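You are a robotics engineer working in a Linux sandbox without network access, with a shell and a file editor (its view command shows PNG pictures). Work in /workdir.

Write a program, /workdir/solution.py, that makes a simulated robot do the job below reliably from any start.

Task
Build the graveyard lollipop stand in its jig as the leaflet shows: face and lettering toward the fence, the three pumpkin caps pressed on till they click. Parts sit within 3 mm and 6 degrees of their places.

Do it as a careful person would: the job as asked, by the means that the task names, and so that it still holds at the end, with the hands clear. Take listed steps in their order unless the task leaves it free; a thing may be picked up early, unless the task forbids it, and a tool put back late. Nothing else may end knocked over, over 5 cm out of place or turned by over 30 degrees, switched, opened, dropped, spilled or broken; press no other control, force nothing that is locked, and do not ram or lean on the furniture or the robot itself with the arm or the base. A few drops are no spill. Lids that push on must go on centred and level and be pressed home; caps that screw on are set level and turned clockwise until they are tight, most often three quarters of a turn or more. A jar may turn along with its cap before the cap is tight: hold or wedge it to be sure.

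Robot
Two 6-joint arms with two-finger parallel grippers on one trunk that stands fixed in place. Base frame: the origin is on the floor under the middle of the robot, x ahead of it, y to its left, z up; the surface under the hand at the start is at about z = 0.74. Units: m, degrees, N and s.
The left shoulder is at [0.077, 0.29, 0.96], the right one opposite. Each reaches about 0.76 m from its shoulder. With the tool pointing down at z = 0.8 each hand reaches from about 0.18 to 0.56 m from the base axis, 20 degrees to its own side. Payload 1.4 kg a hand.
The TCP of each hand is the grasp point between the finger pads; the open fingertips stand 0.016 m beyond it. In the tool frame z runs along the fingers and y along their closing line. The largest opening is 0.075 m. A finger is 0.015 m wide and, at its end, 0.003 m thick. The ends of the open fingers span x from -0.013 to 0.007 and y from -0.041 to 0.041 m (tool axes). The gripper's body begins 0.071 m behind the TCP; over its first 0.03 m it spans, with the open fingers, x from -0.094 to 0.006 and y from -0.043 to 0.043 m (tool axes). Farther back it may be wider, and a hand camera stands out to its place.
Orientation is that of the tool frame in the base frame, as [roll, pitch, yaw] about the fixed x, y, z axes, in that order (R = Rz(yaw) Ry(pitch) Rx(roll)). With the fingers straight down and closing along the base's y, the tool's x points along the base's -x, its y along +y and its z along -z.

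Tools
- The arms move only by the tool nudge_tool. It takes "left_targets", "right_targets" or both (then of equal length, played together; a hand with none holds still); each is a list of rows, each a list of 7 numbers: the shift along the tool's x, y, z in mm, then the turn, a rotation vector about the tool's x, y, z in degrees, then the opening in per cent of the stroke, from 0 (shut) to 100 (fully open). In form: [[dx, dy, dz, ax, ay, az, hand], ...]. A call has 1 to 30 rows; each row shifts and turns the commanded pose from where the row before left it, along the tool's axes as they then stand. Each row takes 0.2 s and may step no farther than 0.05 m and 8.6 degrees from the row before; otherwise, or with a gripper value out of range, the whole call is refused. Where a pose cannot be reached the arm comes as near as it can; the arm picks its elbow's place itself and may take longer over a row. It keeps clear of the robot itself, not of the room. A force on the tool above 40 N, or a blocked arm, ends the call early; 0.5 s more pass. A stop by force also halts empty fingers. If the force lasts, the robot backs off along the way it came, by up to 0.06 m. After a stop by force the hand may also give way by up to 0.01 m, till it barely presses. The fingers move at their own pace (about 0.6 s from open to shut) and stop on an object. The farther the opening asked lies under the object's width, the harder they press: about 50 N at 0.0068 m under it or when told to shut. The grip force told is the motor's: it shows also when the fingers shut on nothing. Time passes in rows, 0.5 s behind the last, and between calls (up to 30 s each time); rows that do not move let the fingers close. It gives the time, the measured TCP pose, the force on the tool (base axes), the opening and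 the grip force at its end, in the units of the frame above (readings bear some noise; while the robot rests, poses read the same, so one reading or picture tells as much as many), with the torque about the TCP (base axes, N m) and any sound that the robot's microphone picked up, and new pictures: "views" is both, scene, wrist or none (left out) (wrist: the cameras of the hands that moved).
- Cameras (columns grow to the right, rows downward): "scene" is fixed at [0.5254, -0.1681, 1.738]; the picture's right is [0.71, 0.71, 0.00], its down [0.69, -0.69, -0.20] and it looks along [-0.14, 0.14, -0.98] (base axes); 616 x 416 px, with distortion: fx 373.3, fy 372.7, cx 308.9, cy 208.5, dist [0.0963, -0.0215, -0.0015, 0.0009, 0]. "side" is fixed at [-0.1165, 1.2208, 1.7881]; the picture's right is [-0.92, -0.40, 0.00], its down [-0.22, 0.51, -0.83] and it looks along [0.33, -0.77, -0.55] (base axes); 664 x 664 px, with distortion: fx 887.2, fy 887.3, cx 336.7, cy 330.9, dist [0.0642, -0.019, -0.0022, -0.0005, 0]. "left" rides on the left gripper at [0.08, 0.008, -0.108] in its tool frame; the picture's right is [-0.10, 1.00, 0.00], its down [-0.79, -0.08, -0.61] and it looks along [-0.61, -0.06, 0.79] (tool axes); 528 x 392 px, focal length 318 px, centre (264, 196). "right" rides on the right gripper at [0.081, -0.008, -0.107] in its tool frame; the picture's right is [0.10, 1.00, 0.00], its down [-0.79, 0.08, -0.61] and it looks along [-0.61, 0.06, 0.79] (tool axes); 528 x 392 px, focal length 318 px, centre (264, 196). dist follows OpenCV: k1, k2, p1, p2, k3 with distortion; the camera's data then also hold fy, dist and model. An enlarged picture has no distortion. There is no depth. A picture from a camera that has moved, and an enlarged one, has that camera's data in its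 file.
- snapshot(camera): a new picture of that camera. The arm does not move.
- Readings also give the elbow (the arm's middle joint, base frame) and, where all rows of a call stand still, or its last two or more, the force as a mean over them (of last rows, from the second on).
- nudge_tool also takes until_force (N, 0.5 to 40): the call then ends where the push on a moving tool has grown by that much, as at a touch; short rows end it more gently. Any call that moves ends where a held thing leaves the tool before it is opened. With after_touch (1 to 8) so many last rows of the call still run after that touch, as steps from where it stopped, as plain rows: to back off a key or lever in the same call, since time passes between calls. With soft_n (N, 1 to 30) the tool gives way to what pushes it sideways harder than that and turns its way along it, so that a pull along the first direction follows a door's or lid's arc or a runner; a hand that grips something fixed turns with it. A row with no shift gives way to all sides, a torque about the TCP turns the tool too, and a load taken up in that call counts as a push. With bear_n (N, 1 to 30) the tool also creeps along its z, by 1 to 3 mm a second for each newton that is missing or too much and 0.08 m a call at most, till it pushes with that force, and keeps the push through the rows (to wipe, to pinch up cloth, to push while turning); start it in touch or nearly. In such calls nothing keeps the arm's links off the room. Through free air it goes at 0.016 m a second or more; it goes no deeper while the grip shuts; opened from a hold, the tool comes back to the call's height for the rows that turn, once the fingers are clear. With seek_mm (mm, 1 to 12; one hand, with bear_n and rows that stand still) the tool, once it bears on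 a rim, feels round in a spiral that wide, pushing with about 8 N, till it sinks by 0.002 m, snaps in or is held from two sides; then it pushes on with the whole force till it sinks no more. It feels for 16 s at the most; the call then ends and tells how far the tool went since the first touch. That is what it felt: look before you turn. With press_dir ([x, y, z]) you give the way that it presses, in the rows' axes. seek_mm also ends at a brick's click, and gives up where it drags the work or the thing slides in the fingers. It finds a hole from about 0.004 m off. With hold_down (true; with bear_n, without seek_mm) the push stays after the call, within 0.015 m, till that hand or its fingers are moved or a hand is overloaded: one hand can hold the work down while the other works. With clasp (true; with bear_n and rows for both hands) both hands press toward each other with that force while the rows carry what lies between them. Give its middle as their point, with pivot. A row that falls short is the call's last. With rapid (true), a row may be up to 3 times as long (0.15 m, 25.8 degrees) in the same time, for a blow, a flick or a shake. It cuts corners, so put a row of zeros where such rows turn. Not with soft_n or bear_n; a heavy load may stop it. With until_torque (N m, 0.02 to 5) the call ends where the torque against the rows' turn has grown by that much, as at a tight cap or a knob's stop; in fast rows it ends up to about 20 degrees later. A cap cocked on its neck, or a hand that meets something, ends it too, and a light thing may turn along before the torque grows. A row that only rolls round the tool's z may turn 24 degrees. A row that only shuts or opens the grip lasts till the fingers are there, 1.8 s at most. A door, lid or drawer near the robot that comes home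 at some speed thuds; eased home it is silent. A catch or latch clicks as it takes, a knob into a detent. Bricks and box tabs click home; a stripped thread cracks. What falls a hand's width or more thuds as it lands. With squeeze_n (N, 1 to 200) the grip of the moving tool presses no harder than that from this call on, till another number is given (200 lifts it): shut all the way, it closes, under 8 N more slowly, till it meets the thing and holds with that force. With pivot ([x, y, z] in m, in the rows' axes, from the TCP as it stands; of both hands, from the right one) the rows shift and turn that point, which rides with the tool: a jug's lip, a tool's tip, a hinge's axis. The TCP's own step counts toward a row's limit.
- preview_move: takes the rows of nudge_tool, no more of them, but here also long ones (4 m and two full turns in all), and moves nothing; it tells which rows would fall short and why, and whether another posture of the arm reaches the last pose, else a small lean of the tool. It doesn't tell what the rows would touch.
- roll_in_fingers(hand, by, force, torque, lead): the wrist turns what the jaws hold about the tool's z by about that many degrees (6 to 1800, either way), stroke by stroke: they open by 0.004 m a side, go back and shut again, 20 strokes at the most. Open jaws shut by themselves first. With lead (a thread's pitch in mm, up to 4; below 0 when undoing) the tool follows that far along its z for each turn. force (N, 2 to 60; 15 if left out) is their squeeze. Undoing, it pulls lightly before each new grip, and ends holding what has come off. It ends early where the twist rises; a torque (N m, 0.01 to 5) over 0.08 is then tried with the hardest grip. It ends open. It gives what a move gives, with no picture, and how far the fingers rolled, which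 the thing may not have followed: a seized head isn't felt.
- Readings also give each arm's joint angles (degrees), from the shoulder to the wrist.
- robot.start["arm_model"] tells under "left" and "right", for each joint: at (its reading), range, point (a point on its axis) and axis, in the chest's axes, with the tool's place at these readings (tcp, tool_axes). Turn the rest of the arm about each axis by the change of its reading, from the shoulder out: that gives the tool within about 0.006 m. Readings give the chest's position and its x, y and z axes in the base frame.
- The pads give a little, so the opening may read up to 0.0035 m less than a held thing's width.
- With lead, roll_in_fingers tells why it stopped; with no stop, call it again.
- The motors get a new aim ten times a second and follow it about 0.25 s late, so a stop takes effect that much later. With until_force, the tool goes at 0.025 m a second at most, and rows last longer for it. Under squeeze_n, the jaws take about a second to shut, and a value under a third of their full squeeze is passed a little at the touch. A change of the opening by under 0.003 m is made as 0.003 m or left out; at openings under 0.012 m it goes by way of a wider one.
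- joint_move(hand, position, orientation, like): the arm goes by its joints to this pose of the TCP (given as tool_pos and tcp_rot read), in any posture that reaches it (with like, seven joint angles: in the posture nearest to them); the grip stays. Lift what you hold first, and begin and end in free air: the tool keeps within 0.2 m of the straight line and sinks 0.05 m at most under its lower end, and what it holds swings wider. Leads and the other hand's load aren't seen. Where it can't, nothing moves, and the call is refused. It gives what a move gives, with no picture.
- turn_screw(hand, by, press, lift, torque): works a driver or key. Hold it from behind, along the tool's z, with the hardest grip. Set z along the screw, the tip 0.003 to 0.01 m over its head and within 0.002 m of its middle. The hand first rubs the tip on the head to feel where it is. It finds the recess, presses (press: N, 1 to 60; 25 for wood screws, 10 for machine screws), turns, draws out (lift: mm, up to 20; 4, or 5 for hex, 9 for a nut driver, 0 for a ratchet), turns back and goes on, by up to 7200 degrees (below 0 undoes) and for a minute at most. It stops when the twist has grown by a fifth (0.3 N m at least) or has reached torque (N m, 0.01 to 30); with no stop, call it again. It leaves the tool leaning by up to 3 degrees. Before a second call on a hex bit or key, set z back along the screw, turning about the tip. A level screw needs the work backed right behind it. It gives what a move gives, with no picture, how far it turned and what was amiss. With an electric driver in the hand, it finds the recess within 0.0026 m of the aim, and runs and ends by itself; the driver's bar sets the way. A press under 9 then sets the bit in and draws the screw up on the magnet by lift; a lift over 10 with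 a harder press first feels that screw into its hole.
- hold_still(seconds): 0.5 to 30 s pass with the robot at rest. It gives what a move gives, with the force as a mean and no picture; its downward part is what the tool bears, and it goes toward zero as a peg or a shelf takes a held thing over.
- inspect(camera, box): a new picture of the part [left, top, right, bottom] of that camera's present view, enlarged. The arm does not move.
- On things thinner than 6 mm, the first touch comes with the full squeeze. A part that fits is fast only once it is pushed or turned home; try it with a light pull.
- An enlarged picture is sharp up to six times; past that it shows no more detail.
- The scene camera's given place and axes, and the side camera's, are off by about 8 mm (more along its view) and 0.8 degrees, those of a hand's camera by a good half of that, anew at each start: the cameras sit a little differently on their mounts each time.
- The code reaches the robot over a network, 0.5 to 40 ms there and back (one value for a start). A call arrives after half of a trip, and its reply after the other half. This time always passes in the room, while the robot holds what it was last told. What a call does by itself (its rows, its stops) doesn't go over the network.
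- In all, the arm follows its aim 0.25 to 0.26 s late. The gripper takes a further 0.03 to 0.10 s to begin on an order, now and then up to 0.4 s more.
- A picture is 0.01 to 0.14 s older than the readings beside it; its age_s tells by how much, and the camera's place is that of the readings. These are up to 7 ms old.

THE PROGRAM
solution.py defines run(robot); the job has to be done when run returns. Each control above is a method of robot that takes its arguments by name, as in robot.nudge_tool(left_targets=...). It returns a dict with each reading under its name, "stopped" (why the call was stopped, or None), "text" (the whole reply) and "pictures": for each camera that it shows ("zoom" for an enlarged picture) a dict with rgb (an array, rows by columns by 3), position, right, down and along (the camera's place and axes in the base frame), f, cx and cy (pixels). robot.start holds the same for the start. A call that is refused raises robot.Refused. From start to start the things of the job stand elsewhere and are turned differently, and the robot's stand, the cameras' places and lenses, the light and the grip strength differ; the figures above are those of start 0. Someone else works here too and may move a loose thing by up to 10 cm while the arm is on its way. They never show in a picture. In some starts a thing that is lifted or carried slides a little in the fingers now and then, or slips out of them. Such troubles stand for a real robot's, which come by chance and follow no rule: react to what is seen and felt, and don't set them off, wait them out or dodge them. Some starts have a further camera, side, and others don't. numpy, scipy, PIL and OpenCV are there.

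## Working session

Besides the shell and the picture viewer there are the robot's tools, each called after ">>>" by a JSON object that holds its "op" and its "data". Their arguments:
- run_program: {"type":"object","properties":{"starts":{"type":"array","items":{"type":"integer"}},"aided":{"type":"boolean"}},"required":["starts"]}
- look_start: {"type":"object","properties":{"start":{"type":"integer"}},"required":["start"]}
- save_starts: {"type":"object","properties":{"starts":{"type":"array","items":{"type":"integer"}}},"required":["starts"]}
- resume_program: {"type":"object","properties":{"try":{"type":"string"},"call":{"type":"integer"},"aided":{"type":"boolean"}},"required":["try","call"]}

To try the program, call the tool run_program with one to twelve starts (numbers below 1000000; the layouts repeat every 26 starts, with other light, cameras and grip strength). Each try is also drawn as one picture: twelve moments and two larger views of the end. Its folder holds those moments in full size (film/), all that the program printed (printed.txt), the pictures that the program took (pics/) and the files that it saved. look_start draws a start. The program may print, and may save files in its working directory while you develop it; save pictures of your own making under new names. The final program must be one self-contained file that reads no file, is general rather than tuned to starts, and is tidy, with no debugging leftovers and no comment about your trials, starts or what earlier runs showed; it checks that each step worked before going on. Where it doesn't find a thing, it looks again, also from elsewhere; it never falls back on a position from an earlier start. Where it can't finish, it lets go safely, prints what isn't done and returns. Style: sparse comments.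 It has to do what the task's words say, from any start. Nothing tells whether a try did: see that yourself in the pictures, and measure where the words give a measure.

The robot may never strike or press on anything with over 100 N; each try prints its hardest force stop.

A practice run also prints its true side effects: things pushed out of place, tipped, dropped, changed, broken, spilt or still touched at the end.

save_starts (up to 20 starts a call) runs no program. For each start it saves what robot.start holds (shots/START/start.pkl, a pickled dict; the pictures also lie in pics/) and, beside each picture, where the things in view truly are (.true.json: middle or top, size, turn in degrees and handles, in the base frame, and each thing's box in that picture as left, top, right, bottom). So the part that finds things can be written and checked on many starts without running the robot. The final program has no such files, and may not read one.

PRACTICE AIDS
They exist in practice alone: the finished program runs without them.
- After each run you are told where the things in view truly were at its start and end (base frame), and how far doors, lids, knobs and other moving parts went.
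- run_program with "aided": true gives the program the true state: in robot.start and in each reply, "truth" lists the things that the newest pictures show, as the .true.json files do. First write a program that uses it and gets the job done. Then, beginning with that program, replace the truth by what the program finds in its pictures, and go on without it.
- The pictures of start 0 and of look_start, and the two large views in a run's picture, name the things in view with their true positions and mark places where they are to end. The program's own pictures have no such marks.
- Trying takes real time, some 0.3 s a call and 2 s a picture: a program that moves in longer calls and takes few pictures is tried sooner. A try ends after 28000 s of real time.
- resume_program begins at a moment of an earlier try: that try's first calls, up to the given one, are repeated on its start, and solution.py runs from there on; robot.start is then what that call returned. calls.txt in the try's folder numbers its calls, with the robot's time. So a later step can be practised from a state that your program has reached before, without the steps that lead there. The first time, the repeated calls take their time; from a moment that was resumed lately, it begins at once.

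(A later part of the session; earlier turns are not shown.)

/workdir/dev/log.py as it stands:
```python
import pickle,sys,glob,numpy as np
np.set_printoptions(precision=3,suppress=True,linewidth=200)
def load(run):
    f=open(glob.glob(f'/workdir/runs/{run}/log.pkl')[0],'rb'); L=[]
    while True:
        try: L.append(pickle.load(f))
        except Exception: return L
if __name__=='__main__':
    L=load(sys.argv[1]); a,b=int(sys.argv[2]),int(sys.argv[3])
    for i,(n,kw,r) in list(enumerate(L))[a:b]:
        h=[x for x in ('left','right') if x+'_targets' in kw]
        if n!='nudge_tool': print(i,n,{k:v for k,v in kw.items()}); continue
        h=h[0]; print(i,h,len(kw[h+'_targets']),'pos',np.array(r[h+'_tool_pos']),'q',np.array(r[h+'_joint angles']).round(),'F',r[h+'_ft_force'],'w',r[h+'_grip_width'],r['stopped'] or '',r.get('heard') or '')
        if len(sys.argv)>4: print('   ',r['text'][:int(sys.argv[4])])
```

```bash
cd /workdir && cat src/70_plan.py
```

```text
# ------------------------------------------------------------------- grips

APPROACH, LIFT, HOVER = 0.045, 0.022, 0.004
PICK_PLAY, RELEASE_PLAY = 0.014, 0.008
HANDS_APART = 0.003
TIGHT_FITS = (0.009, 0.5 * MM), (0.006, -1.5 * MM), (0.006, -3.5 * MM)
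ROUND = np.arange(0, 360, 15)


def flat(edges, faces, spare):
    """Pinches on a flat part.

    They go across its edges (z, width, cost), onto its faces (y, z, cost) or, for want of better,
    across its edges elsewhere (y, z, direction, width).
    """
    return ([((0, 0, z), rz(90), width, cost) for z, width, cost in edges]
            + [((0, side * y, z), rz(0), 9, cost) for y, z, cost in faces for side in {1, 1 - 2 * bool(y)}]
            + [((0, side * y, z), rx(side * direction) @ rz(90), width, 1.4)
               for y, z, direction, width in spare for side in {1, 1 - 2 * bool(y)}])


ON_TAB = 0, -9.5, 0, 24
ON_BRANCHES = (35, 77, -28, 7), (24.5, 61.5, -60, 9.5), (25, 114, -14, 6.5)

# Per kind: pinches (middle, frame whose x is the closing line, width, cost) and the turns that leave it the same.
PINCHES = {
    'pegged': (flat([(120, 58, 0.8), (121, 22, 0.6), (28, 27, 0.2)], [(24, 108, 0.6), (33, 72, 0.6), (0, 35, 0)],
                    [ON_TAB, *ON_BRANCHES]), (0, 180)),
    'forked': (flat([(120, 58, 0.8), (120, 18, 0.6), (73, 25, 0.6)],
                    [(24, 108, 0.3), (33, 72, 0.3), (0, 125, 0.3), (9, 25, 0.3)],
                    [(0, 20, 0, 27), (0, 38, 0, 26.5), *ON_BRANCHES]), (0, 180)),
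    'ghost': (flat([(67, 36, 0.2), (71, 36, 0.3), (15, 43, 0.3)], [(0, 75, 0.1), (11, 15, 0.1)],
                   [ON_TAB, (8, 61.5, -45, 58.5)])
              + [((0, 0, 71), rx(-skew) @ rz(90 - skew), 37, 0.3 + skew / 40) for skew in (4, 8, 12)], (0,)),
    'round': (flat([(24, 44, 0), (33, 44, 0.2)], [(0, 48, 0.1), (12, 25, 0.1)],
                   [ON_TAB, (0, 8, 0, 44), (5.5, 28.5, -60, 66)]), (0,)),
    'pointed': (flat([(25, 44, 0), (35, 44, 0.2)], [(0, 52, 0.1), (12, 25, 0.1)],
                     [ON_TAB, (0, 8, 0, 44), (0, 21.5, -44, 62.3), (0, 21.5, 44, 62.3)]), (0,)),
    'cross': (flat([(64, 16, 0.3), (49, 44, 0.1), (26, 16, 0)], [(0, 62, 0.1), (14, 49, 0.1)],
                   [ON_TAB, (0, 4, 0, 36), (18, 49, 90, 14), (2, 28, -54, 68.5)]), (0,)),
    'post': ([((0, 0, z), rz(0), width, cost)
              for z, width, cost in ((12, 15, 0), (17, 15, 0.1), (33, 8, 0.5), (-8, 9.6, 0.7))], ROUND),
    'rail': ([((0, y, 4.5), axes, width, abs(y) / 80 + cost) for y in (0, 25, 50, 75, 95, 115)
              for axes, width, cost in ((rz(0), 20, 0), (ry(90), 9, 0.4))], (0, 180)),
    'cap': ([((0, 0, 9), rz(0), 24, 0), ((0, 0, 12), rz(0), 24, 0.2)], ROUND),
}
for colour in STICK_HOLES:
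    PINCHES[colour] = ([((0, 0, 90), ry(lean), 26, 0.3 + lean / 100) for lean in (0, 25, 50)]
                       + [((0, 0, z), rz(0), 4, 0.9 - z / 100) for z in (15, 30, 45, 57)], ROUND)

# Round parts may also be pinched askew: stretch of the axis, width, and whether the part then swings into line.
STRETCHES = {'post': [(5, 18, 15, True), (28, 37, 8, True)], 'cap': [(8, 11, 24, True)],
             **{colour: [(6, 66, 4, True), (89.5, 89.5, 26, False)] for colour in STICK_HOLES}}


class Grip:
    """A hand's hold on a part: the tool's pose in the part's frame, and how much wider the fingers come."""

    def __init__(self, arm, pose, width, play=PICK_PLAY, settled=None):
        self.arm, self.pose, self.width, self.play = arm, pose, width, play
        self.settled = pose if settled is None else settled


@functools.lru_cache(None)
def pinches_for(kind):
    """Tool poses in the part's frame (by pinch and turn), widths and costs."""
    pinches, turns = PINCHES[kind]
    flip, about, depth = grid((0, 180) if len(turns) < 3 else (0,), np.arange(0, 360, 10), (2.0, 7.0, 11.0, 13.0))
    poses = np.concatenate([frame(None, np.array(middle) * MM) @ axes @ rx(about) @ rz(flip - 90) @ shift(z=-depth * MM)
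                            for middle, axes, _, _ in pinches])
    widths = np.repeat([pinch[2] * MM for pinch in pinches], len(depth))
    costs = np.concatenate([pinch[3] + 0.008 * (depth - 2) ** 2 + 0.6 * (depth > 12) for pinch in pinches])
    part = [Thing(kind, np.eye(4))]
    good = gap_to_things(hand_at(poses, widths), HAND[:, 3], part) > -0.8 * MM
    for back in (0, 0.012, 0.025, APPROACH):
        good &= gap_to_things(hand_at(poses @ shift(z=-back), widths + RELEASE_PLAY), HAND[:, 3], part) > 2.5 * MM
    return rz(turns) @ poses[good, None], widths[good], costs[good]


def closing_bearing(tools):
    return np.arctan2(tools[..., 1, 1], tools[..., 0, 1]) / DEG


def crowding(gap, least):
    return np.where(gap > least, 2.0 * np.exp(-np.abs(gap - least) / (4 * MM)), np.inf)


def reach_costs(arm, tools, widths, things, rise, play, least=2.5 * MM):
    """Cost of each tool pose, with the way in along the fingers and the way up."""
    size = tools.shape[:-2]
    tools, widths = tools.reshape(-1, 4, 4), np.broadcast_to(widths, size).ravel()
    alive = np.arange(len(tools))
    strain, gap = np.zeros(len(tools)), np.full(len(tools), FAR)
    stations = [(0, 0, play), (0, APPROACH, play), (0, 0.015, play), (0, 0.03, play)]
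    stations += [(h, 0, 0) for h in np.linspace(rise, 0, int(rise / 0.02) + 1, endpoint=False)]
    postures = []
    for up, back, _ in stations:
        q = np.full((len(tools), 6), np.nan)
        q[alive] = arm.inverse(shift(z=up) @ tools[alive] @ shift(z=-back))
        strain[alive] = np.maximum(strain[alive], arm.strain(q[alive]))
        alive = alive[np.isfinite(strain[alive])]
        postures.append(q)
    for q, (_, _, extra) in zip(postures, stations):
        X = arm_at(arm, q[alive], np.minimum(widths[alive] + extra, WIDE))
        gap[alive] = np.minimum(gap[alive], gap_to_room(X, RADII, things))
        alive = alive[gap[alive] > least]
    return (strain + crowding(gap, least)).reshape(size)


def pick_costs(arm, kind, pose, things, lift=LIFT, among=slice(None), fit=(PICK_PLAY,)):
    """Cost, by pinch and turn, of taking a part that lies at the pose."""
    poses, widths, costs = (values[among] for values in pinches_for(kind))
    return reach_costs(arm, pose @ poses, widths[:, None], things, lift, *fit) + costs[:, None]


def held_costs(arm, poses, things, rise):
    """Cost of putting the held part at each of the poses."""
    return reach_costs(arm, poses @ inv(arm.grip), arm.span, things, rise, RELEASE_PLAY, -1.5 * MM)


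def shunned(arm, poses, spurned):
    """Cost of grips that come from the same side as ones that have failed."""
    return sum(1.5 * (failed.arm is arm) * (angle(poses[..., :3, 2], failed.pose[:3, 2]) < 15) for failed in spurned)


def easiest_grip(rig, part, things, spurned=(), fit=(PICK_PLAY,)):
    """The cost and grip of the easiest way to take a part, whatever is to come after."""
    poses, widths, _ = pinches_for(part.kind)
    costs = np.array([pick_costs(arm, part.kind, part.pose, things, fit=fit) + shunned(arm, poses, spurned)
                      for arm in rig.arms])
    hand, k, turn = np.unravel_index(costs.argmin(), costs.shape)
    return costs.min(), Grip(rig.arms[hand], poses[k, turn], widths[k], fit[0])


def stretched_grip(rig, part):
    """The best of all pinches, however skew or tight, on a round part that is hard to get at; or None."""
    things, axis, least, best = rig.loose(part), part.pose[:3, 2], 16.0, None
    for arm, (first, last, width, swings) in itertools.product(rig.arms, STRETCHES.get(part.kind, ())):
        toward = part.pose[:3, 3] - mount(arm.hand)
        bearing = np.arctan2(toward[1], toward[0]) / DEG
        # Yaw, tilt and roll; then, in mm, the spot on the axis, where it lies between the pads, and the play.
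        low = np.array([bearing - 60, 0, -130, first, -2, -3, 4, 6])
        high = np.array([bearing + 60, 80, 130, last, 3.5, 3, 13.5, 30])
        x = RNG.uniform(low, high, (20000, 8))
        for spread in (0.08, 0.06, 0.04, 0.03, 0.02, 0.015, 0.01, 0.01, 0.005, 0):
            tools = tool_pose(*x[:, :3].T)
            tools[:, :3, 3] = apply(part.pose, x[:, 3:4] * MM * UP)
            tools = tools @ shift(*-x[:, 4:7].T * MM)
            closing = tools[:, :3, 1]
            skew = np.abs(90 - angle(closing, axis))
            # The fingers shove the part along the bench, and so toward the edge of their pads, before they hold it.
            shove = closing * (1, 1, 0) if axis[2] > 0.7 else np.cross(axis, [UP])
            shove = np.einsum('nij,ni->nj', tools[:, :3, :3], shove)
            drift = 2 * np.abs(shove / np.maximum(np.abs(shove[:, 1:2]), 0.1))
            q = arm.inverse(np.array([tools, tools @ shift(z=-0.012), tools @ shift(z=-0.035), shift(z=LIFT) @ tools]))
            cost = (arm.strain(q).max(0) + swings * (skew / 25) ** 2
                    + np.exp((x[:, 6] + drift[:, 2] - 13) / 2) + np.exp((x[:, 4] + drift[:, 0] - 4) / 1.5))
            keep = np.flatnonzero(cost < 9)[:1500]
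            if not len(keep):
                break
            X = arm_at(arm, q[:, keep], (width + x[keep, 7]) * MM)
            room = np.min([gap_to_things(each, RADII, things) for each in X], 0)
            room = np.minimum(room, (X[..., 2] - RADII).min((0, 2)) - TABLE_Z + 3.5 * MM)
            own = np.min([gap_to_things(each, RADII, [part]) for each in X[:3]], 0)
            cost = cost[keep] + 2 * np.exp(1.3 - room / (1.5 * MM)) + 2 * np.exp(1.7 - own / (1.8 * MM))
            order = keep[np.argsort(cost)[:25]]
            k = order[0]
            if cost.min() < least:
                R = frame((inv(tools[k]) @ part.pose)[:3, :3])
                R = swing(R[:3, 2], R[:3, 2] * (1, 1 - swings, 1)) @ R
                held = shift(x[k, 4] * MM, 0, x[k, 6] * MM) @ R @ shift(z=-x[k, 3] * MM)
                least, best = cost.min(), Grip(arm, inv(part.pose) @ tools[k], width * MM, x[k, 7] * MM, inv(held))
            x = np.repeat(x[order], 20, 0)
            x = np.clip(x + RNG.normal(0, spread, x.shape) * (high - low), low, high)
    print('      stretched', round(least, 1))  # dev
    return best


def hands_gap(old, new):
    """Gap between the hands as one takes over from the other."""
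    back = shift(z=-np.array([0, 0.012, 0.025, APPROACH]))
    r = HAND[:, 3]
    coming = hand_at(new.pose @ back, min(new.width + new.play, WIDE))
    going = hand_at(old.pose @ back, old.width + RELEASE_PLAY)
    return min(gap_to_spheres(coming, r, hand_at(old.pose, old.width), r).min(),
               gap_to_spheres(going, r, hand_at(new.pose, new.width), r).min())


class Planner:
    """Chooses how a part gets from where it is to a step's place: by one hand, or passed between them."""

    PASSING = 2.0

    def __init__(self, rig, part, step):
        self.rig, self.part = rig, part
        self.rise = step.rise + 2 * HOVER
        self.turns = rz(PINCHES[part.kind][1])
        self.target = step.goal(rig.base.pose)
        self.poses, self.widths, self.costs = pinches_for(part.kind)
        self.things = rig.loose(part)
        tools = self.target @ self.poses
        self.placing = {arm: (reach_costs(arm, tools, self.widths[:, None], self.things, self.rise, RELEASE_PLAY)
                              + self.drawback(tools)).min(1) + 2 * self.costs for arm in rig.arms}
        self.easy = {arm: self.easy_poses(arm) for arm in rig.arms}

    def drawback(self, tools):
        """A leaning hand gives way as it presses a cap on; from skew fingers a lollipop tips into its hole's corner."""
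        if self.part.kind in STICK_HOLES:
            return 1.2 * np.abs(np.sin(2 * closing_bearing(inv(self.target) @ tools) * DEG)) - 0.5
        return (self.part.kind == 'cap') * (angle(tools[..., :3, 2], -UP) / 28) ** 2

    def direct(self, arm):
        """Cost of placing the part as it is held, and the part's best turn for it."""
        turns = self.turns @ rz(-closing_bearing(inv(arm.grip))) if self.part.kind in STICK_HOLES else self.turns
        poses = self.target @ turns
        costs = held_costs(arm, poses, self.things, self.rise) + self.drawback(poses @ inv(arm.grip))
        return costs.min(), turns[costs.argmin()]

    def easy_poses(self, arm, count=6000):
        """Easy tool poses between the arms."""
        yaw, tilt, roll = RNG.uniform((-20, -10, -180), (130, 110, 180), (count, 3)).T
        tools = tool_pose(SIDE[arm.hand] * yaw, tilt, roll)
        tools[:, :3, 3] = RNG.uniform((0.28, -0.12, 0.88), (0.5, 0.12, 1.02), (count, 3))
        return tools[arm.strain(arm.inverse(tools)) < 0.3]

    def meeting(self, old, new):
        """Cost of passing the part from one grip to another, and the giver's tool pose for it."""
        gap = hands_gap(old, new)
        if gap < HANDS_APART:
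            return np.inf, None
        giver, taker = old.arm, new.arm
        gives = self.easy[giver]
        takes = gives @ inv(old.pose) @ new.pose
        cost = taker.strain(taker.inverse(takes)) + 3 * (gives[:, 2, 3] - 0.88)
        for k in np.argsort(cost)[:8]:
            if cost[k] > 1.5:
                break
            back = shift(z=-np.array([0, APPROACH]))
            qg, qt = giver.inverse(gives[k] @ back), taker.inverse(takes[k] @ back)
            strain = giver.strain(qg).max() + taker.strain(qt).max()
            if strain < 1.5:
                G, T = arm_at(giver, qg, old.width), arm_at(taker, qt, WIDE)
                skin = apply(gives[k] @ inv(old.pose), SKINS[self.part.kind])[None]
                limbs = slice(len(HAND), None)
                room = min(gap_to_room(np.vstack([G, T]), RADII, self.things).min(),
                           gap_to_room(skin, np.zeros(skin.shape[1]), self.things)[0],
                           gap_to_spheres(G[:, limbs], RADII[limbs], T[0], RADII).min(),
                           gap_to_spheres(T[:, limbs], RADII[limbs], G[0], RADII).min())
                if room > 0.02:
                    return self.PASSING + strain + 1.5 * np.exp(-(gap - HANDS_APART) / (6 * MM)), gives[k]
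        return np.inf, None

    def passes(self, old, costs, bound, most=3, patience=150):
        """The best ways to pass the part into a grip of the other hand: (cost, grip, giver's pose)."""
        facing = self.poses[..., :3, 2] @ old.pose[:3, 2]
        spacing = norm(self.poses[..., :3, 3] - old.pose[:3, 3], axis=-1)
        guess = costs[:, None] + 0.7 * (facing + 0.4) ** 2 + np.exp(-spacing / 0.03) + RNG.uniform(0, 0.5, facing.shape)
        found = []
        for flat_index in np.argsort(guess, axis=None)[:patience]:
            k, turn = np.unravel_index(flat_index, guess.shape)
            if not costs[k] + self.PASSING < bound:
                continue
            new = Grip(self.rig.other(old.arm), self.poses[k, turn], self.widths[k])
            cost, pose = self.meeting(old, new)
            if np.isfinite(cost):
                found.append((cost + costs[k], new, pose))
                if len(found) == most:
                    break
        return sorted(found, key=lambda way: way[0])

    def onward(self, grip, bound=np.inf, twice=True):
        """The cheapest pass on the way from a grip to the place, or None."""
        ways = self.passes(grip, self.placing[self.rig.other(grip.arm)], bound)
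        bound = min([bound] + [way[0] for way in ways])
        rest = self.placing[grip.arm].min() + self.PASSING
        if twice and rest + self.PASSING < bound:
            for cost, middle, pose in self.passes(grip, self.costs, bound - rest, 6, 300):
                then = self.passes(middle, self.placing[grip.arm], bound - cost, 2, 80)
                if then:
                    ways.append((cost + then[0][0], middle, pose))
        return min(ways, key=lambda way: way[0], default=None)

    def pick(self, lift=LIFT, spurned=(), goal=None):
        """The cost and the first grip (or None) of the best way; with a goal, of one that gets there without a pass."""
        least, best, starts = np.inf, None, []
        for arm in self.rig.arms:
            costs = pick_costs(arm, self.part.kind, self.part.pose, self.things, lift)
            if goal is not None:
                costs = np.maximum(costs, pick_costs(arm, self.part.kind, goal, self.things, lift))
                costs += self.drawback(goal @ self.poses)
            costs += shunned(arm, self.poses, spurned)
            for k in np.flatnonzero(np.isfinite(costs.min(1))):
                cost, grip = costs[k].min(), Grip(arm, self.poses[k, costs[k].argmin()], self.widths[k])
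                starts.append((cost, grip))
                if cost + self.placing[arm][k] < least:
                    least, best = cost + self.placing[arm][k], grip
        starts.sort(key=lambda start: start[0])
        for twice in (False, True) if goal is None else ():
            tried = []
            for cost, grip in starts:
                if len(tried) > (3 if twice else 10) or cost + self.PASSING > least:
                    break
                if not any(old.arm is grip.arm and norm(twist(inv(old.pose) @ grip.pose) * (20, 20, 20, 1, 1, 1)) < 0.45
                           for old in tried):
                    tried.append(grip)
                    way = self.onward(grip, least - cost, twice)
                    if way and cost + way[0] < least:
                        least, best = cost + way[0], grip
        return least, best

    def free_spots(self, count=4):
        """Roomy spots on the bench before the base."""
        x, y = grid(np.arange(-0.29, -0.14, 0.015), np.arange(-0.2, 0.33, 0.015))
        X = apply(self.rig.base.pose, np.c_[x, y, 0 * x]) * (1, 1, 0) + TABLE_Z * UP
        X = X[X[:, 0] > 0.24]
        size = self.part.shape.radius
        cost = 2 * norm(X[:, :2] - (0.33, 0), axis=1)
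        for margin in (0.0, 0.025, 0.05):
            cost += 2 * (1 - gap_to_things(X[:, None], np.array([size + margin]), self.things) / FAR)
        spots = []
        for k in np.argsort(cost):
            if cost[k] < cost.min() + 2.5 and all(norm(X[k] - spot) > 0.05 for spot in spots):
                spots.append(X[k])
        return spots[:count]

    def ways_to_rest(self, arm, rests):
        """Cost, pose and height of release for the held part at the free spots, turned as in the rests."""
        options = []
        for spot, turn in itertools.product(self.free_spots(), rests):
            rest = rested(self.part.kind, turn)
            rest = shift(*-apply(rest, self.part.shape.middle)[:2]) @ rest
            yaws = np.arange(0, 360, 20) if turn is not UPRIGHT or len(self.turns) < 3 else np.zeros(1)
            for drop in (0.0,) if turn is UPRIGHT else (0.0, 0.012, 0.03):
                poses = (frame(None, spot + drop * UP) @ rz(yaws) @ rest)[:, None] @ self.turns
                costs = held_costs(arm, poses, self.things, LIFT) + 80 * drop + 2 * (turn is not rests[0])
                options += [(row.min(), each[row.argmin()], drop) for row, each in zip(costs, poses)
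                            if np.isfinite(row.min())]
        return options

    def resting_place(self, arm):
        """Where to let go of the held part so that it can be taken up well from there; or None."""
        kind = self.part.kind
        stable = [turn for turn in LOOKS[kind][2] if turn is not UPRIGHT or kind not in RACK_PLACES]
        as_held = tool_pose(0, *grid((0, 25), (0, 90, 180, 270))) @ frame(arm.grip[:3, :3])
        options = self.ways_to_rest(arm, stable)
        for lean in (70, 50, 25):
            options = options or self.ways_to_rest(arm, ry([lean, -lean, 180 - lean, lean - 180]))
        options = options or self.ways_to_rest(arm, as_held)
        least, best = np.inf, None
        for cost, pose, drop in sorted(options, key=lambda option: option[0])[:30]:
            then = 6.0
            for hand, placing in self.placing.items():
                among = np.argsort(placing)[:np.isfinite(placing).sum()]
                among = among[::len(among) // 70 + 1]
                picking = pick_costs(hand, kind, shift(z=-drop) @ pose, self.things, among=among).min(1)
                then = (picking + placing[among]).min(initial=then)
            if cost + then < least:
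                least, best = cost + then, pose
        return best
```

```bash
cd /workdir && cat dev/show.sh; ls runs | tail -8; for s in 18 19 21; do echo == $s; grep -n "Traceback\|not where\|slipped\|no proper\|no way\|nowhere" runs/038_start$s/trace.txt | head -8; done
```

```text
#!/bin/bash
# show.sh run [from] [to] [exclude regex]
cut -c1-170 /workdir/runs/$1/trace.txt | grep -vE "${4:-fit .* base}" | sed 's/  */ /g; s/\[ /[/g; s/ \]/]/g' | sed -n "${2:-1},${3:-200}p"
037_start56
037_start62
038_start16
038_start17
038_start18
038_start19
038_start20
038_start21
== 18
34:Traceback ^^^^^^^^^^^^^^^^^^^^^^^^^^^^^^^^^^^
44:Traceback ^^^^^^^^^^^^^^^^^^^^^^^^^^^^^^^^^^^
54:Traceback ^^^^^^^^^^^^^^^^^^^^^^^^^^^^^^^^^^^
64:Traceback ^^^^^^^^^^^^^^^^^^^^^^^^^^^^^^^^^^^
74:Traceback ^^^^^^^^^^^^^^^^^^^^^^^^^^^^^^^^^^^
84:Traceback ^^^^^^^^^^^^^^^^^^^^^^^^^^^^^^^^^^^
94:Traceback ^^^^^^^^^^^^^^^^^^^^^^^^^^^^^^^^^^^
104:Traceback ^^^^^^^^^^^^^^^^^^^^^^^^^^^^^^^^^^^
== 19
34:Traceback ^^^^^^^^^^^^^^^^^^^^^^^^^^^^^^^^^^^
44:Traceback ^^^^^^^^^^^^^^^^^^^^^^^^^^^^^^^^^^^
54:Traceback ^^^^^^^^^^^^^^^^^^^^^^^^^^^^^^^^^^^
64:Traceback ^^^^^^^^^^^^^^^^^^^^^^^^^^^^^^^^^^^
74:Traceback ^^^^^^^^^^^^^^^^^^^^^^^^^^^^^^^^^^^
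84:Traceback ^^^^^^^^^^^^^^^^^^^^^^^^^^^^^^^^^^^
94:Traceback ^^^^^^^^^^^^^^^^^^^^^^^^^^^^^^^^^^^
104:Traceback ^^^^^^^^^^^^^^^^^^^^^^^^^^^^^^^^^^^
== 21
642:the cap is not where it was
646:Traceback ^^^^^^^^^^^^^^^^^^^^^^^^^^^^^^^^^^^
656:Traceback ^^^^^^^^^^^^^^^^^^^^^^^^^^^^^^^^^^^
666:Traceback ^^^^^^^^^^^^^^^^^^^^^^^^^^^^^^^^^^^
676:Traceback ^^^^^^^^^^^^^^^^^^^^^^^^^^^^^^^^^^^
703:Traceback ^^^^^^^^^^^^^^^^^^^^^^^^^^^^^^^^^^^
713:Traceback ^^^^^^^^^^^^^^^^^^^^^^^^^^^^^^^^^^^
723:Traceback ^^^^^^^^^^^^^^^^^^^^^^^^^^^^^^^^^^^
```

```bash
cd /workdir && for s in 18 19; do echo == $s; dev/show.sh 038_start$s 1 32 "fit .*base|xxx" | cut -c1-150; done; echo == 21; dev/show.sh 038_start21 1 9000 "fit .*base|xxx" | grep -n "cap is not where" | head -2
```

```text
== 18
 find rail (np.float64(1.03), array([-153., 4., -12.]), 1)
 find yellow (np.float64(0.92), array([-190., 329., -14.]), 83)
 find purple (np.float64(0.97), array([127., 85., -15.]), 83)
 find red (np.float64(0.93), array([-271., 114., -15.]), 83)
 find post (np.float64(0.73), array([90., 227., -3.]), 0)
 find post (np.float64(0.74), array([94., 290., -3.]), 0)
 find post (np.float64(0.66), array([-219., 108., -3.]), 0)
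 find cap (np.float64(0.84), array([-122., 309., 1.]), 0)
 find cap (np.float64(0.77), array([-57., 309., 1.]), 0)
 find cap (np.float64(0.71), array([8., 309., 1.]), 0)
 [140] survey lost: []
 checkpoint w call 140
 [148] survey lost: []
 [148] examine purple [127. 85. -15.] tilt 83
 fit 28 purple sup 0.90 n 925 z [-0. 0. -0.1 -0. -0.2 0.] sd 1.55
 fit 29 purple sup 0.91 n 923 z [-0.5 0. -0. -0.1 -0.2 0.5] sd 1.54
 fit 30 purple sup 0.47 n 768 z [0.2 0.6 0.2 0.2 -0.4 -0.5] sd 2.00
 fit 31 purple sup 0.44 n 829 z [0.3 0.6 -0.1 2.1 -1.2 -1.4] sd 2.65
 fit 32 purple sup 0.33 n 742 z [0.6 1.1 0.1 -0.1 -0.1 -0.1] sd 3.46
 stretched 1.9
 rough (0.014,) inf
 [162] pick right purple w26 play 19 tilt 44 at [-5. -0. 88.]
 fit 33 purple sup 0.90 n 635 z [-0.2 -0.2 0.2 0.4 -0.3 0.1] sd 2.34
 fit 34 purple sup 0.92 n 1560 z [-0.1 0. 0.1 -0.3 -0.1 -0.1] sd 1.16
 fit 35 purple sup 0.93 n 717 z [-1.1 0.9 0.8 0.2 -0.5 0.9] sd 1.61
 shut [2.1 0. -0.] [2.8 1.8 0.9 0. 0.4 0.] F [2.6 0.5 -0.3] w 25.2 
 [189] present right
 fit 36 purple sup 0.90 n 866 z [-0. 0. 1.5 -0. 0.4 -0.1] sd 1.70
 [201] set_down right
 down 0 [-0.4 -0.7 1.1 0.2 -0.6 -0.1] F [-0.1 -0.6 3.5] w 25.2 
 [211] let_go right w 25.2 F [-0.1 -0.6 3.5]
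OpenCV(4.12.0) /io/opencv/modules/imgproc/src/imgwarp.cpp:1713: error: (-215:Assertion failed) dst.cols < SHRT_MAX && dst.rows < SHRT_MAX && src.cols 
== 19
 find rail (np.float64(0.66), array([-128., -30., -12.]), 1)
 find yellow (np.float64(1.01), array([131., 298., -14.]), 83)
 find purple (np.float64(0.99), array([126., 201., -15.]), 83)
 find red (np.float64(0.98), array([-304., 168., -15.]), 83)
 find post (np.float64(0.71), array([-252., 32., -3.]), 0)
 find post (np.float64(0.72), array([-212., 93., -3.]), 0)
 find post (np.float64(0.62), array([-148., 119., -3.]), 0)
 find cap (np.float64(0.76), array([-57., 309., 1.]), 0)
 find cap (np.float64(0.76), array([8., 309., 1.]), 0)
 find cap (np.float64(0.76), array([-122., 309., 1.]), 0)
 [132] survey lost: []
 checkpoint w call 132
 [139] survey lost: []
 [139] examine yellow [131. 298. -14.] tilt 83
 fit 28 yellow sup 0.93 n 920 z [-0.3 0.3 0. -0.3 0.1 -0.3] sd 1.82
 fit 29 yellow sup 0.93 n 924 z [0.1 -0.2 0.1 -0. 0. 0.2] sd 1.83
 fit 30 yellow sup 0.93 n 923 z [0.1 -0.6 0.2 0.3 -0.5 5.1] sd 1.83
 fit 31 yellow sup 0.74 n 877 z [0.7 0.2 -0. -0.1 1.2 -2.8] sd 1.88
 fit 32 yellow sup 0.57 n 1115 z [0.5 -0.1 -0.3 -4. -0.7 2.7] sd 1.94
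 stretched 1.3
 rough (0.014,) inf
 [153] pick left yellow w26 play 23 tilt 45 at [-1. 1. 93.]
 fit 33 yellow sup 0.96 n 425 z [-0.3 -0. -0.4 0.1 0.1 0.1] sd 1.79
 fit 34 yellow sup 0.94 n 1342 z [0.1 -0.1 -0. -0.1 0.1 -0.1] sd 1.01
 fit 35 yellow sup 0.87 n 435 z [0.4 2.2 1.5 -0.3 0. -0.8] sd 1.41
 shut [-0. -0. 0.3] [1.2 -0.1 0.6 0.2 0.2 0.1] F [-0.8 0.1 0.7] w 25.8 
 [178] present left
 fit 36 yellow sup 0.96 n 716 z [-0. -0.5 -1. -1.2 -0.3 -1.2] sd 2.41
 [190] set_down left
 down 0 [-2.7 -1.3 -1.2 0.2 0.5 0.] F [-0.2 0.5 3.7] w 25.8 
 [200] let_go left w 25.8 F [-0.2 0.5 3.7]
OpenCV(4.12.0) /io/opencv/modules/imgproc/src/imgwarp.cpp:1713: error: (-215:Assertion failed) dst.cols < SHRT_MAX && dst.rows < SHRT_MAX && src.cols 
== 21
631:the cap is not where it was
```

```bash
cd /workdir && sed -n 590,645p runs/038_start21/trace.txt | grep -v "fit .* base" | sed 's/  */ /g; s/\[ /[/g' | cut -c1-150
```

```text
 [2099] let_go left w 21.6 F [-1.4 1.3 -1.2]
 fit 394 post sup 0.94 n 234 z [-0.5 0.2 0.2 -0.2 -0. 0. ] sd 0.41
 fit 395 cap sup 0.84 n 596 z [-0.1 0.8 0. -0.4 0.1 0.1] sd 0.46
 result 0.9 [-0.1 0.2 0.8] lean -0.5 1.6 yaw 0
 STEP 14 cap
 checkpoint 14 call 2110
 [2122] survey lost: []
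 [2122] examine cap [-21. 332. 1.] tilt 0
 fit 397 cap sup 0.91 n 531 z [-0.1 0. 0.3 0. -0. 0.1] sd 1.73
 fit 398 cap sup 0.91 n 532 z [-0.1 0. 0.4 0. -0. 0.1] sd 1.73
 fit 399 cap sup 0.59 n 568 z [0.3 0.8 -0.7 0.7 -0. -0. ] sd 1.72
 fit 400 cap sup 0.51 n 519 z [0.3 0.7 -0.9 -0.5 0.1 0. ] sd 1.76
 fit 401 cap sup 0.51 n 568 z [0.2 0.4 -0.4 -0.4 -0.1 -0.1] sd 1.72
 result 335.8 [30.8 332.2 -38.9] lean -0.1 -0.1 yaw 0
 [2135] pick left cap w24 play 14 tilt 20 at [-1. -0. 16.]
 fit 402 cap sup 0.90 n 323 z [-0.2 0.4 0.3 0.2 -0.1 -0.1] sd 2.04
 fit 403 cap sup 0.91 n 859 z [-0.1 -0. 0.1 0.1 0.1 -0.1] sd 1.27
 shut [-1. 0. 0.4] [-0.7 1.3 0.5 -0.1 0.1 -0.1] F [-0.7 -1. -0.1] w 22.4 
 [2153] insert left tilt 21 at [-0. -0. 16.]
 fit 406 post sup 0.94 n 289 z [-0.1 -0.8 -0.2 -0.3 0.1 -0. ] sd 0.39
 fit 407 cap sup 0.90 n 443 z [0.1 0.2 -0.1 -0.1 -0.4 0.1] sd 0.54
 hover [0.3 -1.6 26.6] [0.3 -1.6 26.6 1.9 -0.4 -0.4] F [-0.4 1. -0.1] w 22.4 
 fit 410 post sup 0.94 n 210 z [-0.4 0. 0.7 0.2 0.2 0. ] sd 0.49
 fit 411 cap sup 0.89 n 419 z [0.4 1.3 0.8 -0.1 -0.3 0. ] sd 0.55
 hover [-0.9 2.2 10.9] [-0.9 2.2 10.9 0.4 -1.3 0.1] F [0.2 -0.8 0.3] w 22.1 
 fit 414 post sup 0.86 n 265 z [-0.4 0.1 0.2 0.1 0. 0. ] sd 0.43
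 fit 415 cap sup 0.85 n 432 z [0.4 0.7 0.8 -0. -0.4 -0.1] sd 0.56
 hover [0.7 1.5 14.7] [0.7 1.5 14.7 0.5 -1.6 0.2] F [-0.6 0.3 0.4] w 21.6 
 fit 418 post sup 0.89 n 198 z [-0.1 0.1 0.1 -0. 0.1 0. ] sd 0.48
 fit 419 cap sup 0.82 n 440 z [0.3 0.2 0.2 -0. -0.3 -0.1] sd 0.57
 hover [-4.9 -6. 11. ] [-4.9 -6. 11. -0.1 -0.3 0.1] F [0.7 -0.2 0.5] w 21.6 
out of reach
 [2200] recover 
 [2201] set_down left
 down 0 [0.5 0.6 -1.5 0.1 -0.2 0.2] F [0.8 0.5 0.7] w 21.6 
 [2211] let_go left w 21.6 F [0.8 0.5 0.7]
 [2227] survey lost: []
 [2227] examine cap [-290. 25. -19.] tilt 0
 fit 421 cap sup 0.90 n 492 z [-0.6 -0.5 0.5 -0. 0. 0.2] sd 1.69
 fit 422 cap sup 0.58 n 523 z [0.5 -0.1 -0.5 -0.1 -0.3 -0.1] sd 1.69
 fit 423 cap sup 0.69 n 501 z [0.3 -0.2 -0.3 -0. -0. -0.2] sd 1.69
 fit 424 cap sup 0.63 n 525 z [0.5 -0.1 -0.6 -0.4 -0.8 -0.2] sd 1.69
 fit 425 cap sup 0.63 n 520 z [0.1 -0.1 -0.7 -0.6 0.1 0.2] sd 1.66
 result 248.5 [-240.6 23. -58.1] lean 0.1 0.1 yaw -89
 [2239] pick right cap w24 play 14 tilt 10 at [0. 0. 12.]
 fit 426 cap sup 0.17 n 322 z [-0.1 0.1 0. 0. 0. 0. ] sd 2.15
the cap is not where it was
 [2244] recover 
OpenCV(4.12.0) /io/opencv/modules/imgproc/src/imgwarp.cpp:1713: error: (-215:Assertion failed) dst.cols < SHRT_MAX && dst.rows < SHRT_MAX && src.cols 
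```

```bash
cd /workdir && python3 dev/log.py 038_start21 2153 2246 | cut -c1-170 | head -100; ls runs/038_start21 | grep -v "^fit" | head -40
```

```text
2153 left 13 pos [0.526 0.299 0.802] q [ 0. 45.  0. 83. 35. 95. 17.] F [0.0, 0.3, -0.5] w 0.0224  
2154 preview_move {'left_targets': [[-2.734515894178391, -23.262538963727817, -5.602958239130262, 1.4998192794352865, -0.3763914652705491, 5.082650655814948, 0.0], [-4.76
2155 left 30 pos [ 0.495 -0.025  0.847] q [ 36.  65.   0.  35.  63.  82. -21.] F [-1.1, 0.2, -0.2] w 0.0224  
2156 left 1 pos [ 0.495 -0.025  0.847] q [ 36.  65.   0.  35.  63.  82. -21.] F [-0.6, 0.6, 0.0] w 0.0224  
2157 preview_move {'right_targets': [[-21.036006893720536, 8.181383416919651, 15.07718923234813, -2.9967069104623967, -0.31543298429768374, -1.9079404599160539, 100.0], [
2158 right 25 pos [ 0.443 -0.126  0.889] q [ 14.  16.   0. 117.   9.  58. -16.] F [-0.7, 0.6, -0.4] w 0.075  
2159 hold_still {'seconds': 0.5}
2160 snapshot {'camera': 'left'}
2161 inspect {'camera': 'left', 'box': [146, 51, 390, 232]}
2162 hold_still {'seconds': 0.5}
2163 snapshot {'camera': 'right'}
2164 inspect {'camera': 'right', 'box': [191, 64, 337, 172]}
2165 preview_move {'left_targets': [[2.7114845657651987, -0.002006842119817165, 6.282458868915208, 0.5120490010750821, 1.117177278178589, -0.8430123953400324, 0.0], [-1.3
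2166 left 13 pos [ 0.499 -0.025  0.834] q [ 35.  72.   0.  25.  68.  80. -21.] F [0.6, -1.4, -0.2] w 0.0224  
2167 preview_move {'left_targets': [[1.216858990593317, -2.4323824359072654, -0.44559461692494917, -0.32077314383543437, 0.42412472604050316, -0.32263418954755263, 0.0], 
2168 left 12 pos [ 0.497 -0.025  0.836] q [ 35.  71.   0.  26.  68.  80. -21.] F [1.1, -0.3, -1.7] w 0.0224  
2169 preview_move {'left_targets': [[1.4828679742737716, -0.33287480072158315, 1.6663787354753712, -0.45165111563616284, 0.51848660692509, -0.4234495874265071, 0.0], [-4.
2170 left 12 pos [ 0.497 -0.025  0.834] q [ 35.  70.   0.  28.  66.  81. -21.] F [0.0, 0.5, -0.2] w 0.0221  
2171 hold_still {'seconds': 0.5}
2172 snapshot {'camera': 'left'}
2173 inspect {'camera': 'left', 'box': [136, 69, 394, 261]}
2174 hold_still {'seconds': 0.5}
2175 snapshot {'camera': 'right'}
2176 inspect {'camera': 'right', 'box': [191, 64, 338, 172]}
2177 preview_move {'left_targets': [[2.146406520093236, -4.65436185586543, -2.970646525078613, -0.27508382336723114, 1.9983691072342478, -0.2801022757112539, 0.0], [-5.03
2178 left 12 pos [ 0.493 -0.025  0.839] q [ 36.  73.   0.  21.  72.  81. -21.] F [-0.2, -0.6, 0.0] w 0.0221  
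2179 preview_move {'left_targets': [[1.2460399945238843, -0.9547487234961571, 2.929022434496442, -0.15759080487463936, 0.5864702429490688, -0.49658061433784095, 0.0], [-5
2180 left 12 pos [ 0.494 -0.026  0.838] q [ 36.  75.   0.  17.  74.  81. -21.] F [-0.4, -1.2, 0.5] w 0.0221  
2181 preview_move {'left_targets': [[2.305116199517565, -0.8546610391898524, 1.7684966326597662, -0.37322131227414423, 0.7996752700294214, -0.22085685546817427, 0.0], [-5
2182 left 12 pos [ 0.495 -0.026  0.839] q [ 36.  74.   0.  20.  72.  81. -21.] F [0.2, -0.7, -0.2] w 0.0216  
2183 hold_still {'seconds': 0.5}
2184 snapshot {'camera': 'left'}
2185 inspect {'camera': 'left', 'box': [143, 60, 397, 249]}
2186 hold_still {'seconds': 0.5}
2187 snapshot {'camera': 'right'}
2188 inspect {'camera': 'right', 'box': [192, 63, 338, 172]}
2189 preview_move {'left_targets': [[6.86684611758559, -4.1434641204026175, 0.23853839457388393, -0.16779688037783003, 2.3024326638418855, -0.28069208452041605, 0.0], [-5
2190 left 12 pos [ 0.489 -0.022  0.836] q [ 36.  76.   0.  15.  76.  82. -21.] F [-0.6, 0.0, 0.2] w 0.0216  
2191 preview_move {'left_targets': [[0.2067927534526448, -1.1722906440765346, -0.1433829724529767, -0.36790495658154343, 0.28620754418342526, -0.5756795223744089, 0.0], [
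2192 left 12 pos [ 0.491 -0.022  0.838] q [ 36.  75.   0.  16.  75.  82. -21.] F [-0.9, 0.3, 0.0] w 0.0216  
2193 preview_move {'left_targets': [[1.818295929242042, -2.9987891561601976, 1.5614287741552157, -0.013107533840053557, 0.8129082839150472, -0.018686152637285795, 0.0], [
2194 left 12 pos [ 0.487 -0.024  0.836] q [ 36.  74.   0.  19.  74.  82. -21.] F [2.7, -1.2, -1.5] w 0.0216  
2195 hold_still {'seconds': 0.5}
2196 snapshot {'camera': 'left'}
2197 inspect {'camera': 'left', 'box': [160, 77, 408, 261]}
2198 hold_still {'seconds': 0.5}
2199 snapshot {'camera': 'right'}
2200 inspect {'camera': 'right', 'box': [192, 63, 338, 171]}
2201 hold_still {'seconds': 0.5}
2202 preview_move {'left_targets': [[1.880280367978271, -1.5035729646610818, -1.046392521806716, -0.25503080434368736, 0.6958410324596237, -0.37718789368210104, 0.0], [-3
2203 left 10 pos [ 0.487 -0.023  0.842] q [ 36.  75.   0.  16.  76.  82. -21.] F [0.7, 0.1, -0.2] w 0.0216  
2204 preview_move {'left_targets': [[1.2968326099766503, 15.82282490311937, -19.19436928371776, -0.21626155130333355, -1.539584718160187, -2.998244967966922, 0.0], [2.077
2205 left 30 pos [0.259 0.002 0.786] q [ 55.  29.   0. 114.  23.  82. -18.] F [1.2, -0.9, -0.6] w 0.0216  
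2206 preview_move {'left_targets': [[-0.49164195826267854, -0.06026960672811388, 1.7245835180653701, -0.8008200349737804, 1.6062983669157003, -0.9439306518792505, 0.0], [
2207 left 8 pos [0.261 0.001 0.787] q [ 55.  30.   0. 113.  24.  83. -17.] F [-0.4, -0.6, 0.1] w 0.0216  
2208 preview_move {'left_targets': [[1.703065562932149, -0.4541161261109872, 6.578975574368706, -0.16579252689487983, 0.6602301866048125, -0.42674935412461096, 0.0], [2.1
2209 left 14 pos [0.258 0.002 0.768] q [ 55.  32.   0. 114.  21.  83. -17.] F [-1.2, 0.7, -0.2] w 0.0216  
2210 preview_move {'left_targets': [[0.11116799850907633, 0.15968978815775192, 2.1133941199237283, -0.34441576625427606, 0.5829471278936638, -0.399817475281807, 0.0], [0.
2211 left 10 pos [0.259 0.001 0.763] q [ 55.  33.   0. 115.  19.  83. -17.] F [0.8, 0.5, 0.7] w 0.0216  
2212 preview_move {'left_targets': [[-1.031512154900771, 0.295774529980003, -0.4479371733451254, -0.3439157237445081, 0.36515414518502537, -0.5338119967737304, 0.0], [0.3
2213 left 9 pos [0.26  0.001 0.763] q [ 55.  33.   0. 115.  19.  83. -17.] F [0.6, 0.6, 0.0] w 0.0216  
2214 left 3 pos [0.259 0.001 0.763] q [ 55.  33.   0. 115.  19.  83. -17.] F [-0.8, -0.9, 0.2] w 0.0336  
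2215 preview_move {'left_targets': [[0.03239869371790549, -0.13741450254387, -4.856952040000473, -0.30193146656986725, 0.6006810219281303, -0.38577890662963604, 45.333333
2216 left 16 pos [0.258 0.015 0.807] q [ 54.  25.   0. 115.  27.  82. -18.] F [0.5, 0.9, -0.2] w 0.0336  
2217 preview_move {'left_targets': [[4.296453457898641, 16.408361038423497, -22.164471408003706, -1.140745141058585, -0.7379682046977439, -3.780541409050758, 45.333333333
2218 left 30 pos [0.197 0.3   1.021] q [ -4. -45.   0. 124.  73.  87.  -0.] F [0.6, 0.3, 1.0] w 0.0336  
2219 left 1 pos [0.197 0.3   1.021] q [ -4. -45.   0. 124.  73.  87.  -0.] F [-0.1, -0.3, 0.3] w 0.0336  
2220 preview_move {'right_targets': [[-3.9767957396786846, 0.2939544684959494, -26.649902285771688, 3.0899896465026537, 0.6862169025683094, 1.931980158770496, 100.0], [-0
2221 right 25 pos [ 0.194 -0.298  1.031] q [  4. -49.   0. 124.  72.  93.   1.] F [-0.4, -0.5, 0.7] w 0.075  
2222 snapshot {'camera': 'scene'}
2223 inspect {'camera': 'scene', 'box': [125, 98, 331, 236]}
2224 inspect {'camera': 'scene', 'box': [325, 98, 530, 236]}
2225 inspect {'camera': 'scene', 'box': [103, 230, 308, 369]}
2226 inspect {'camera': 'scene', 'box': [302, 230, 507, 369]}
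2227 inspect {'camera': 'scene', 'box': [387, 277, 592, 416]}
2228 preview_move {'right_targets': [[-10.65652322053856, 11.81305863141968, 12.461635717347486, -1.422181321512835, 1.164350912651758, 2.430622204060439, 100.0], [-8.968
2229 right 28 pos [ 0.238 -0.008  0.826] q [ 55.  15.   0. 126.  26.  97.  83.] F [-0.4, 0.2, 0.8] w 0.075  
2230 hold_still {'seconds': 0.5}
2231 snapshot {'camera': 'right'}
2232 inspect {'camera': 'right', 'box': [130, 14, 401, 215]}
2233 preview_move {'right_targets': [[1.1957875726580358, -4.118668917301671, -0.5145304514011517, -0.18722132276499154, 1.2161477850275968, -6.397803103339573, 100.0], [
2234 right 30 pos [ 0.28  -0.033  0.822] q [ 46.  18.   0. 122.  26.  68. -66.] F [0.6, 1.5, -0.3] w 0.075  
2235 preview_move {'right_targets': [[0.3198323373131695, -0.19757362212718954, 0.5259135365786038, -0.3190446256903482, 0.6273846753459978, 0.5130242953088923, 100.0], [
2236 right 4 pos [ 0.279 -0.034  0.823] q [ 46.  18.   0. 122.  27.  68. -66.] F [-0.9, -0.2, -0.1] w 0.075  
2237 hold_still {'seconds': 0.5}
2238 snapshot {'camera': 'right'}
2239 inspect {'camera': 'right', 'box': [139, 14, 397, 206]}
2240 preview_move {'right_targets': [[-0.477521270927983, 2.252934118035954, 2.631051096709358, 0.48961877668730336, 2.153712713086805, 5.539274705946082, 100.0], [-0.959
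2241 right 21 pos [ 0.253 -0.009  0.807] q [ 57.  26.   0. 113.  28.  89.  -6.] F [-0.4, 0.7, -0.5] w 0.075  
2242 hold_still {'seconds': 0.5}
2243 snapshot {'camera': 'right'}
2244 inspect {'camera': 'right', 'box': [149, 48, 362, 206]}
2245 hold_still {'seconds': 0.5}
calls.txt
edges.pkl
film
film.png
log.pkl
pics
printed.txt
solution.py
state_0.pkl
state_1.pkl
state_10.pkl
state_11.pkl
state_12.pkl
state_13.pkl
state_14.pkl
state_2.pkl
state_3.pkl
state_4.pkl
state_5.pkl
state_6.pkl
state_7.pkl
state_8.pkl
state_9.pkl
state_w.pkl
survey_0124.jpg
survey_0130.jpg
survey_0208.jpg
survey_0214.jpg
survey_0284.jpg
survey_0290.jpg
survey_0382.jpg
survey_0490.jpg
survey_0594.jpg
survey_0688.jpg
survey_0787.jpg
survey_0921.jpg
survey_1007.jpg
survey_1130.jpg
survey_1215.jpg
survey_1329.jpg
```

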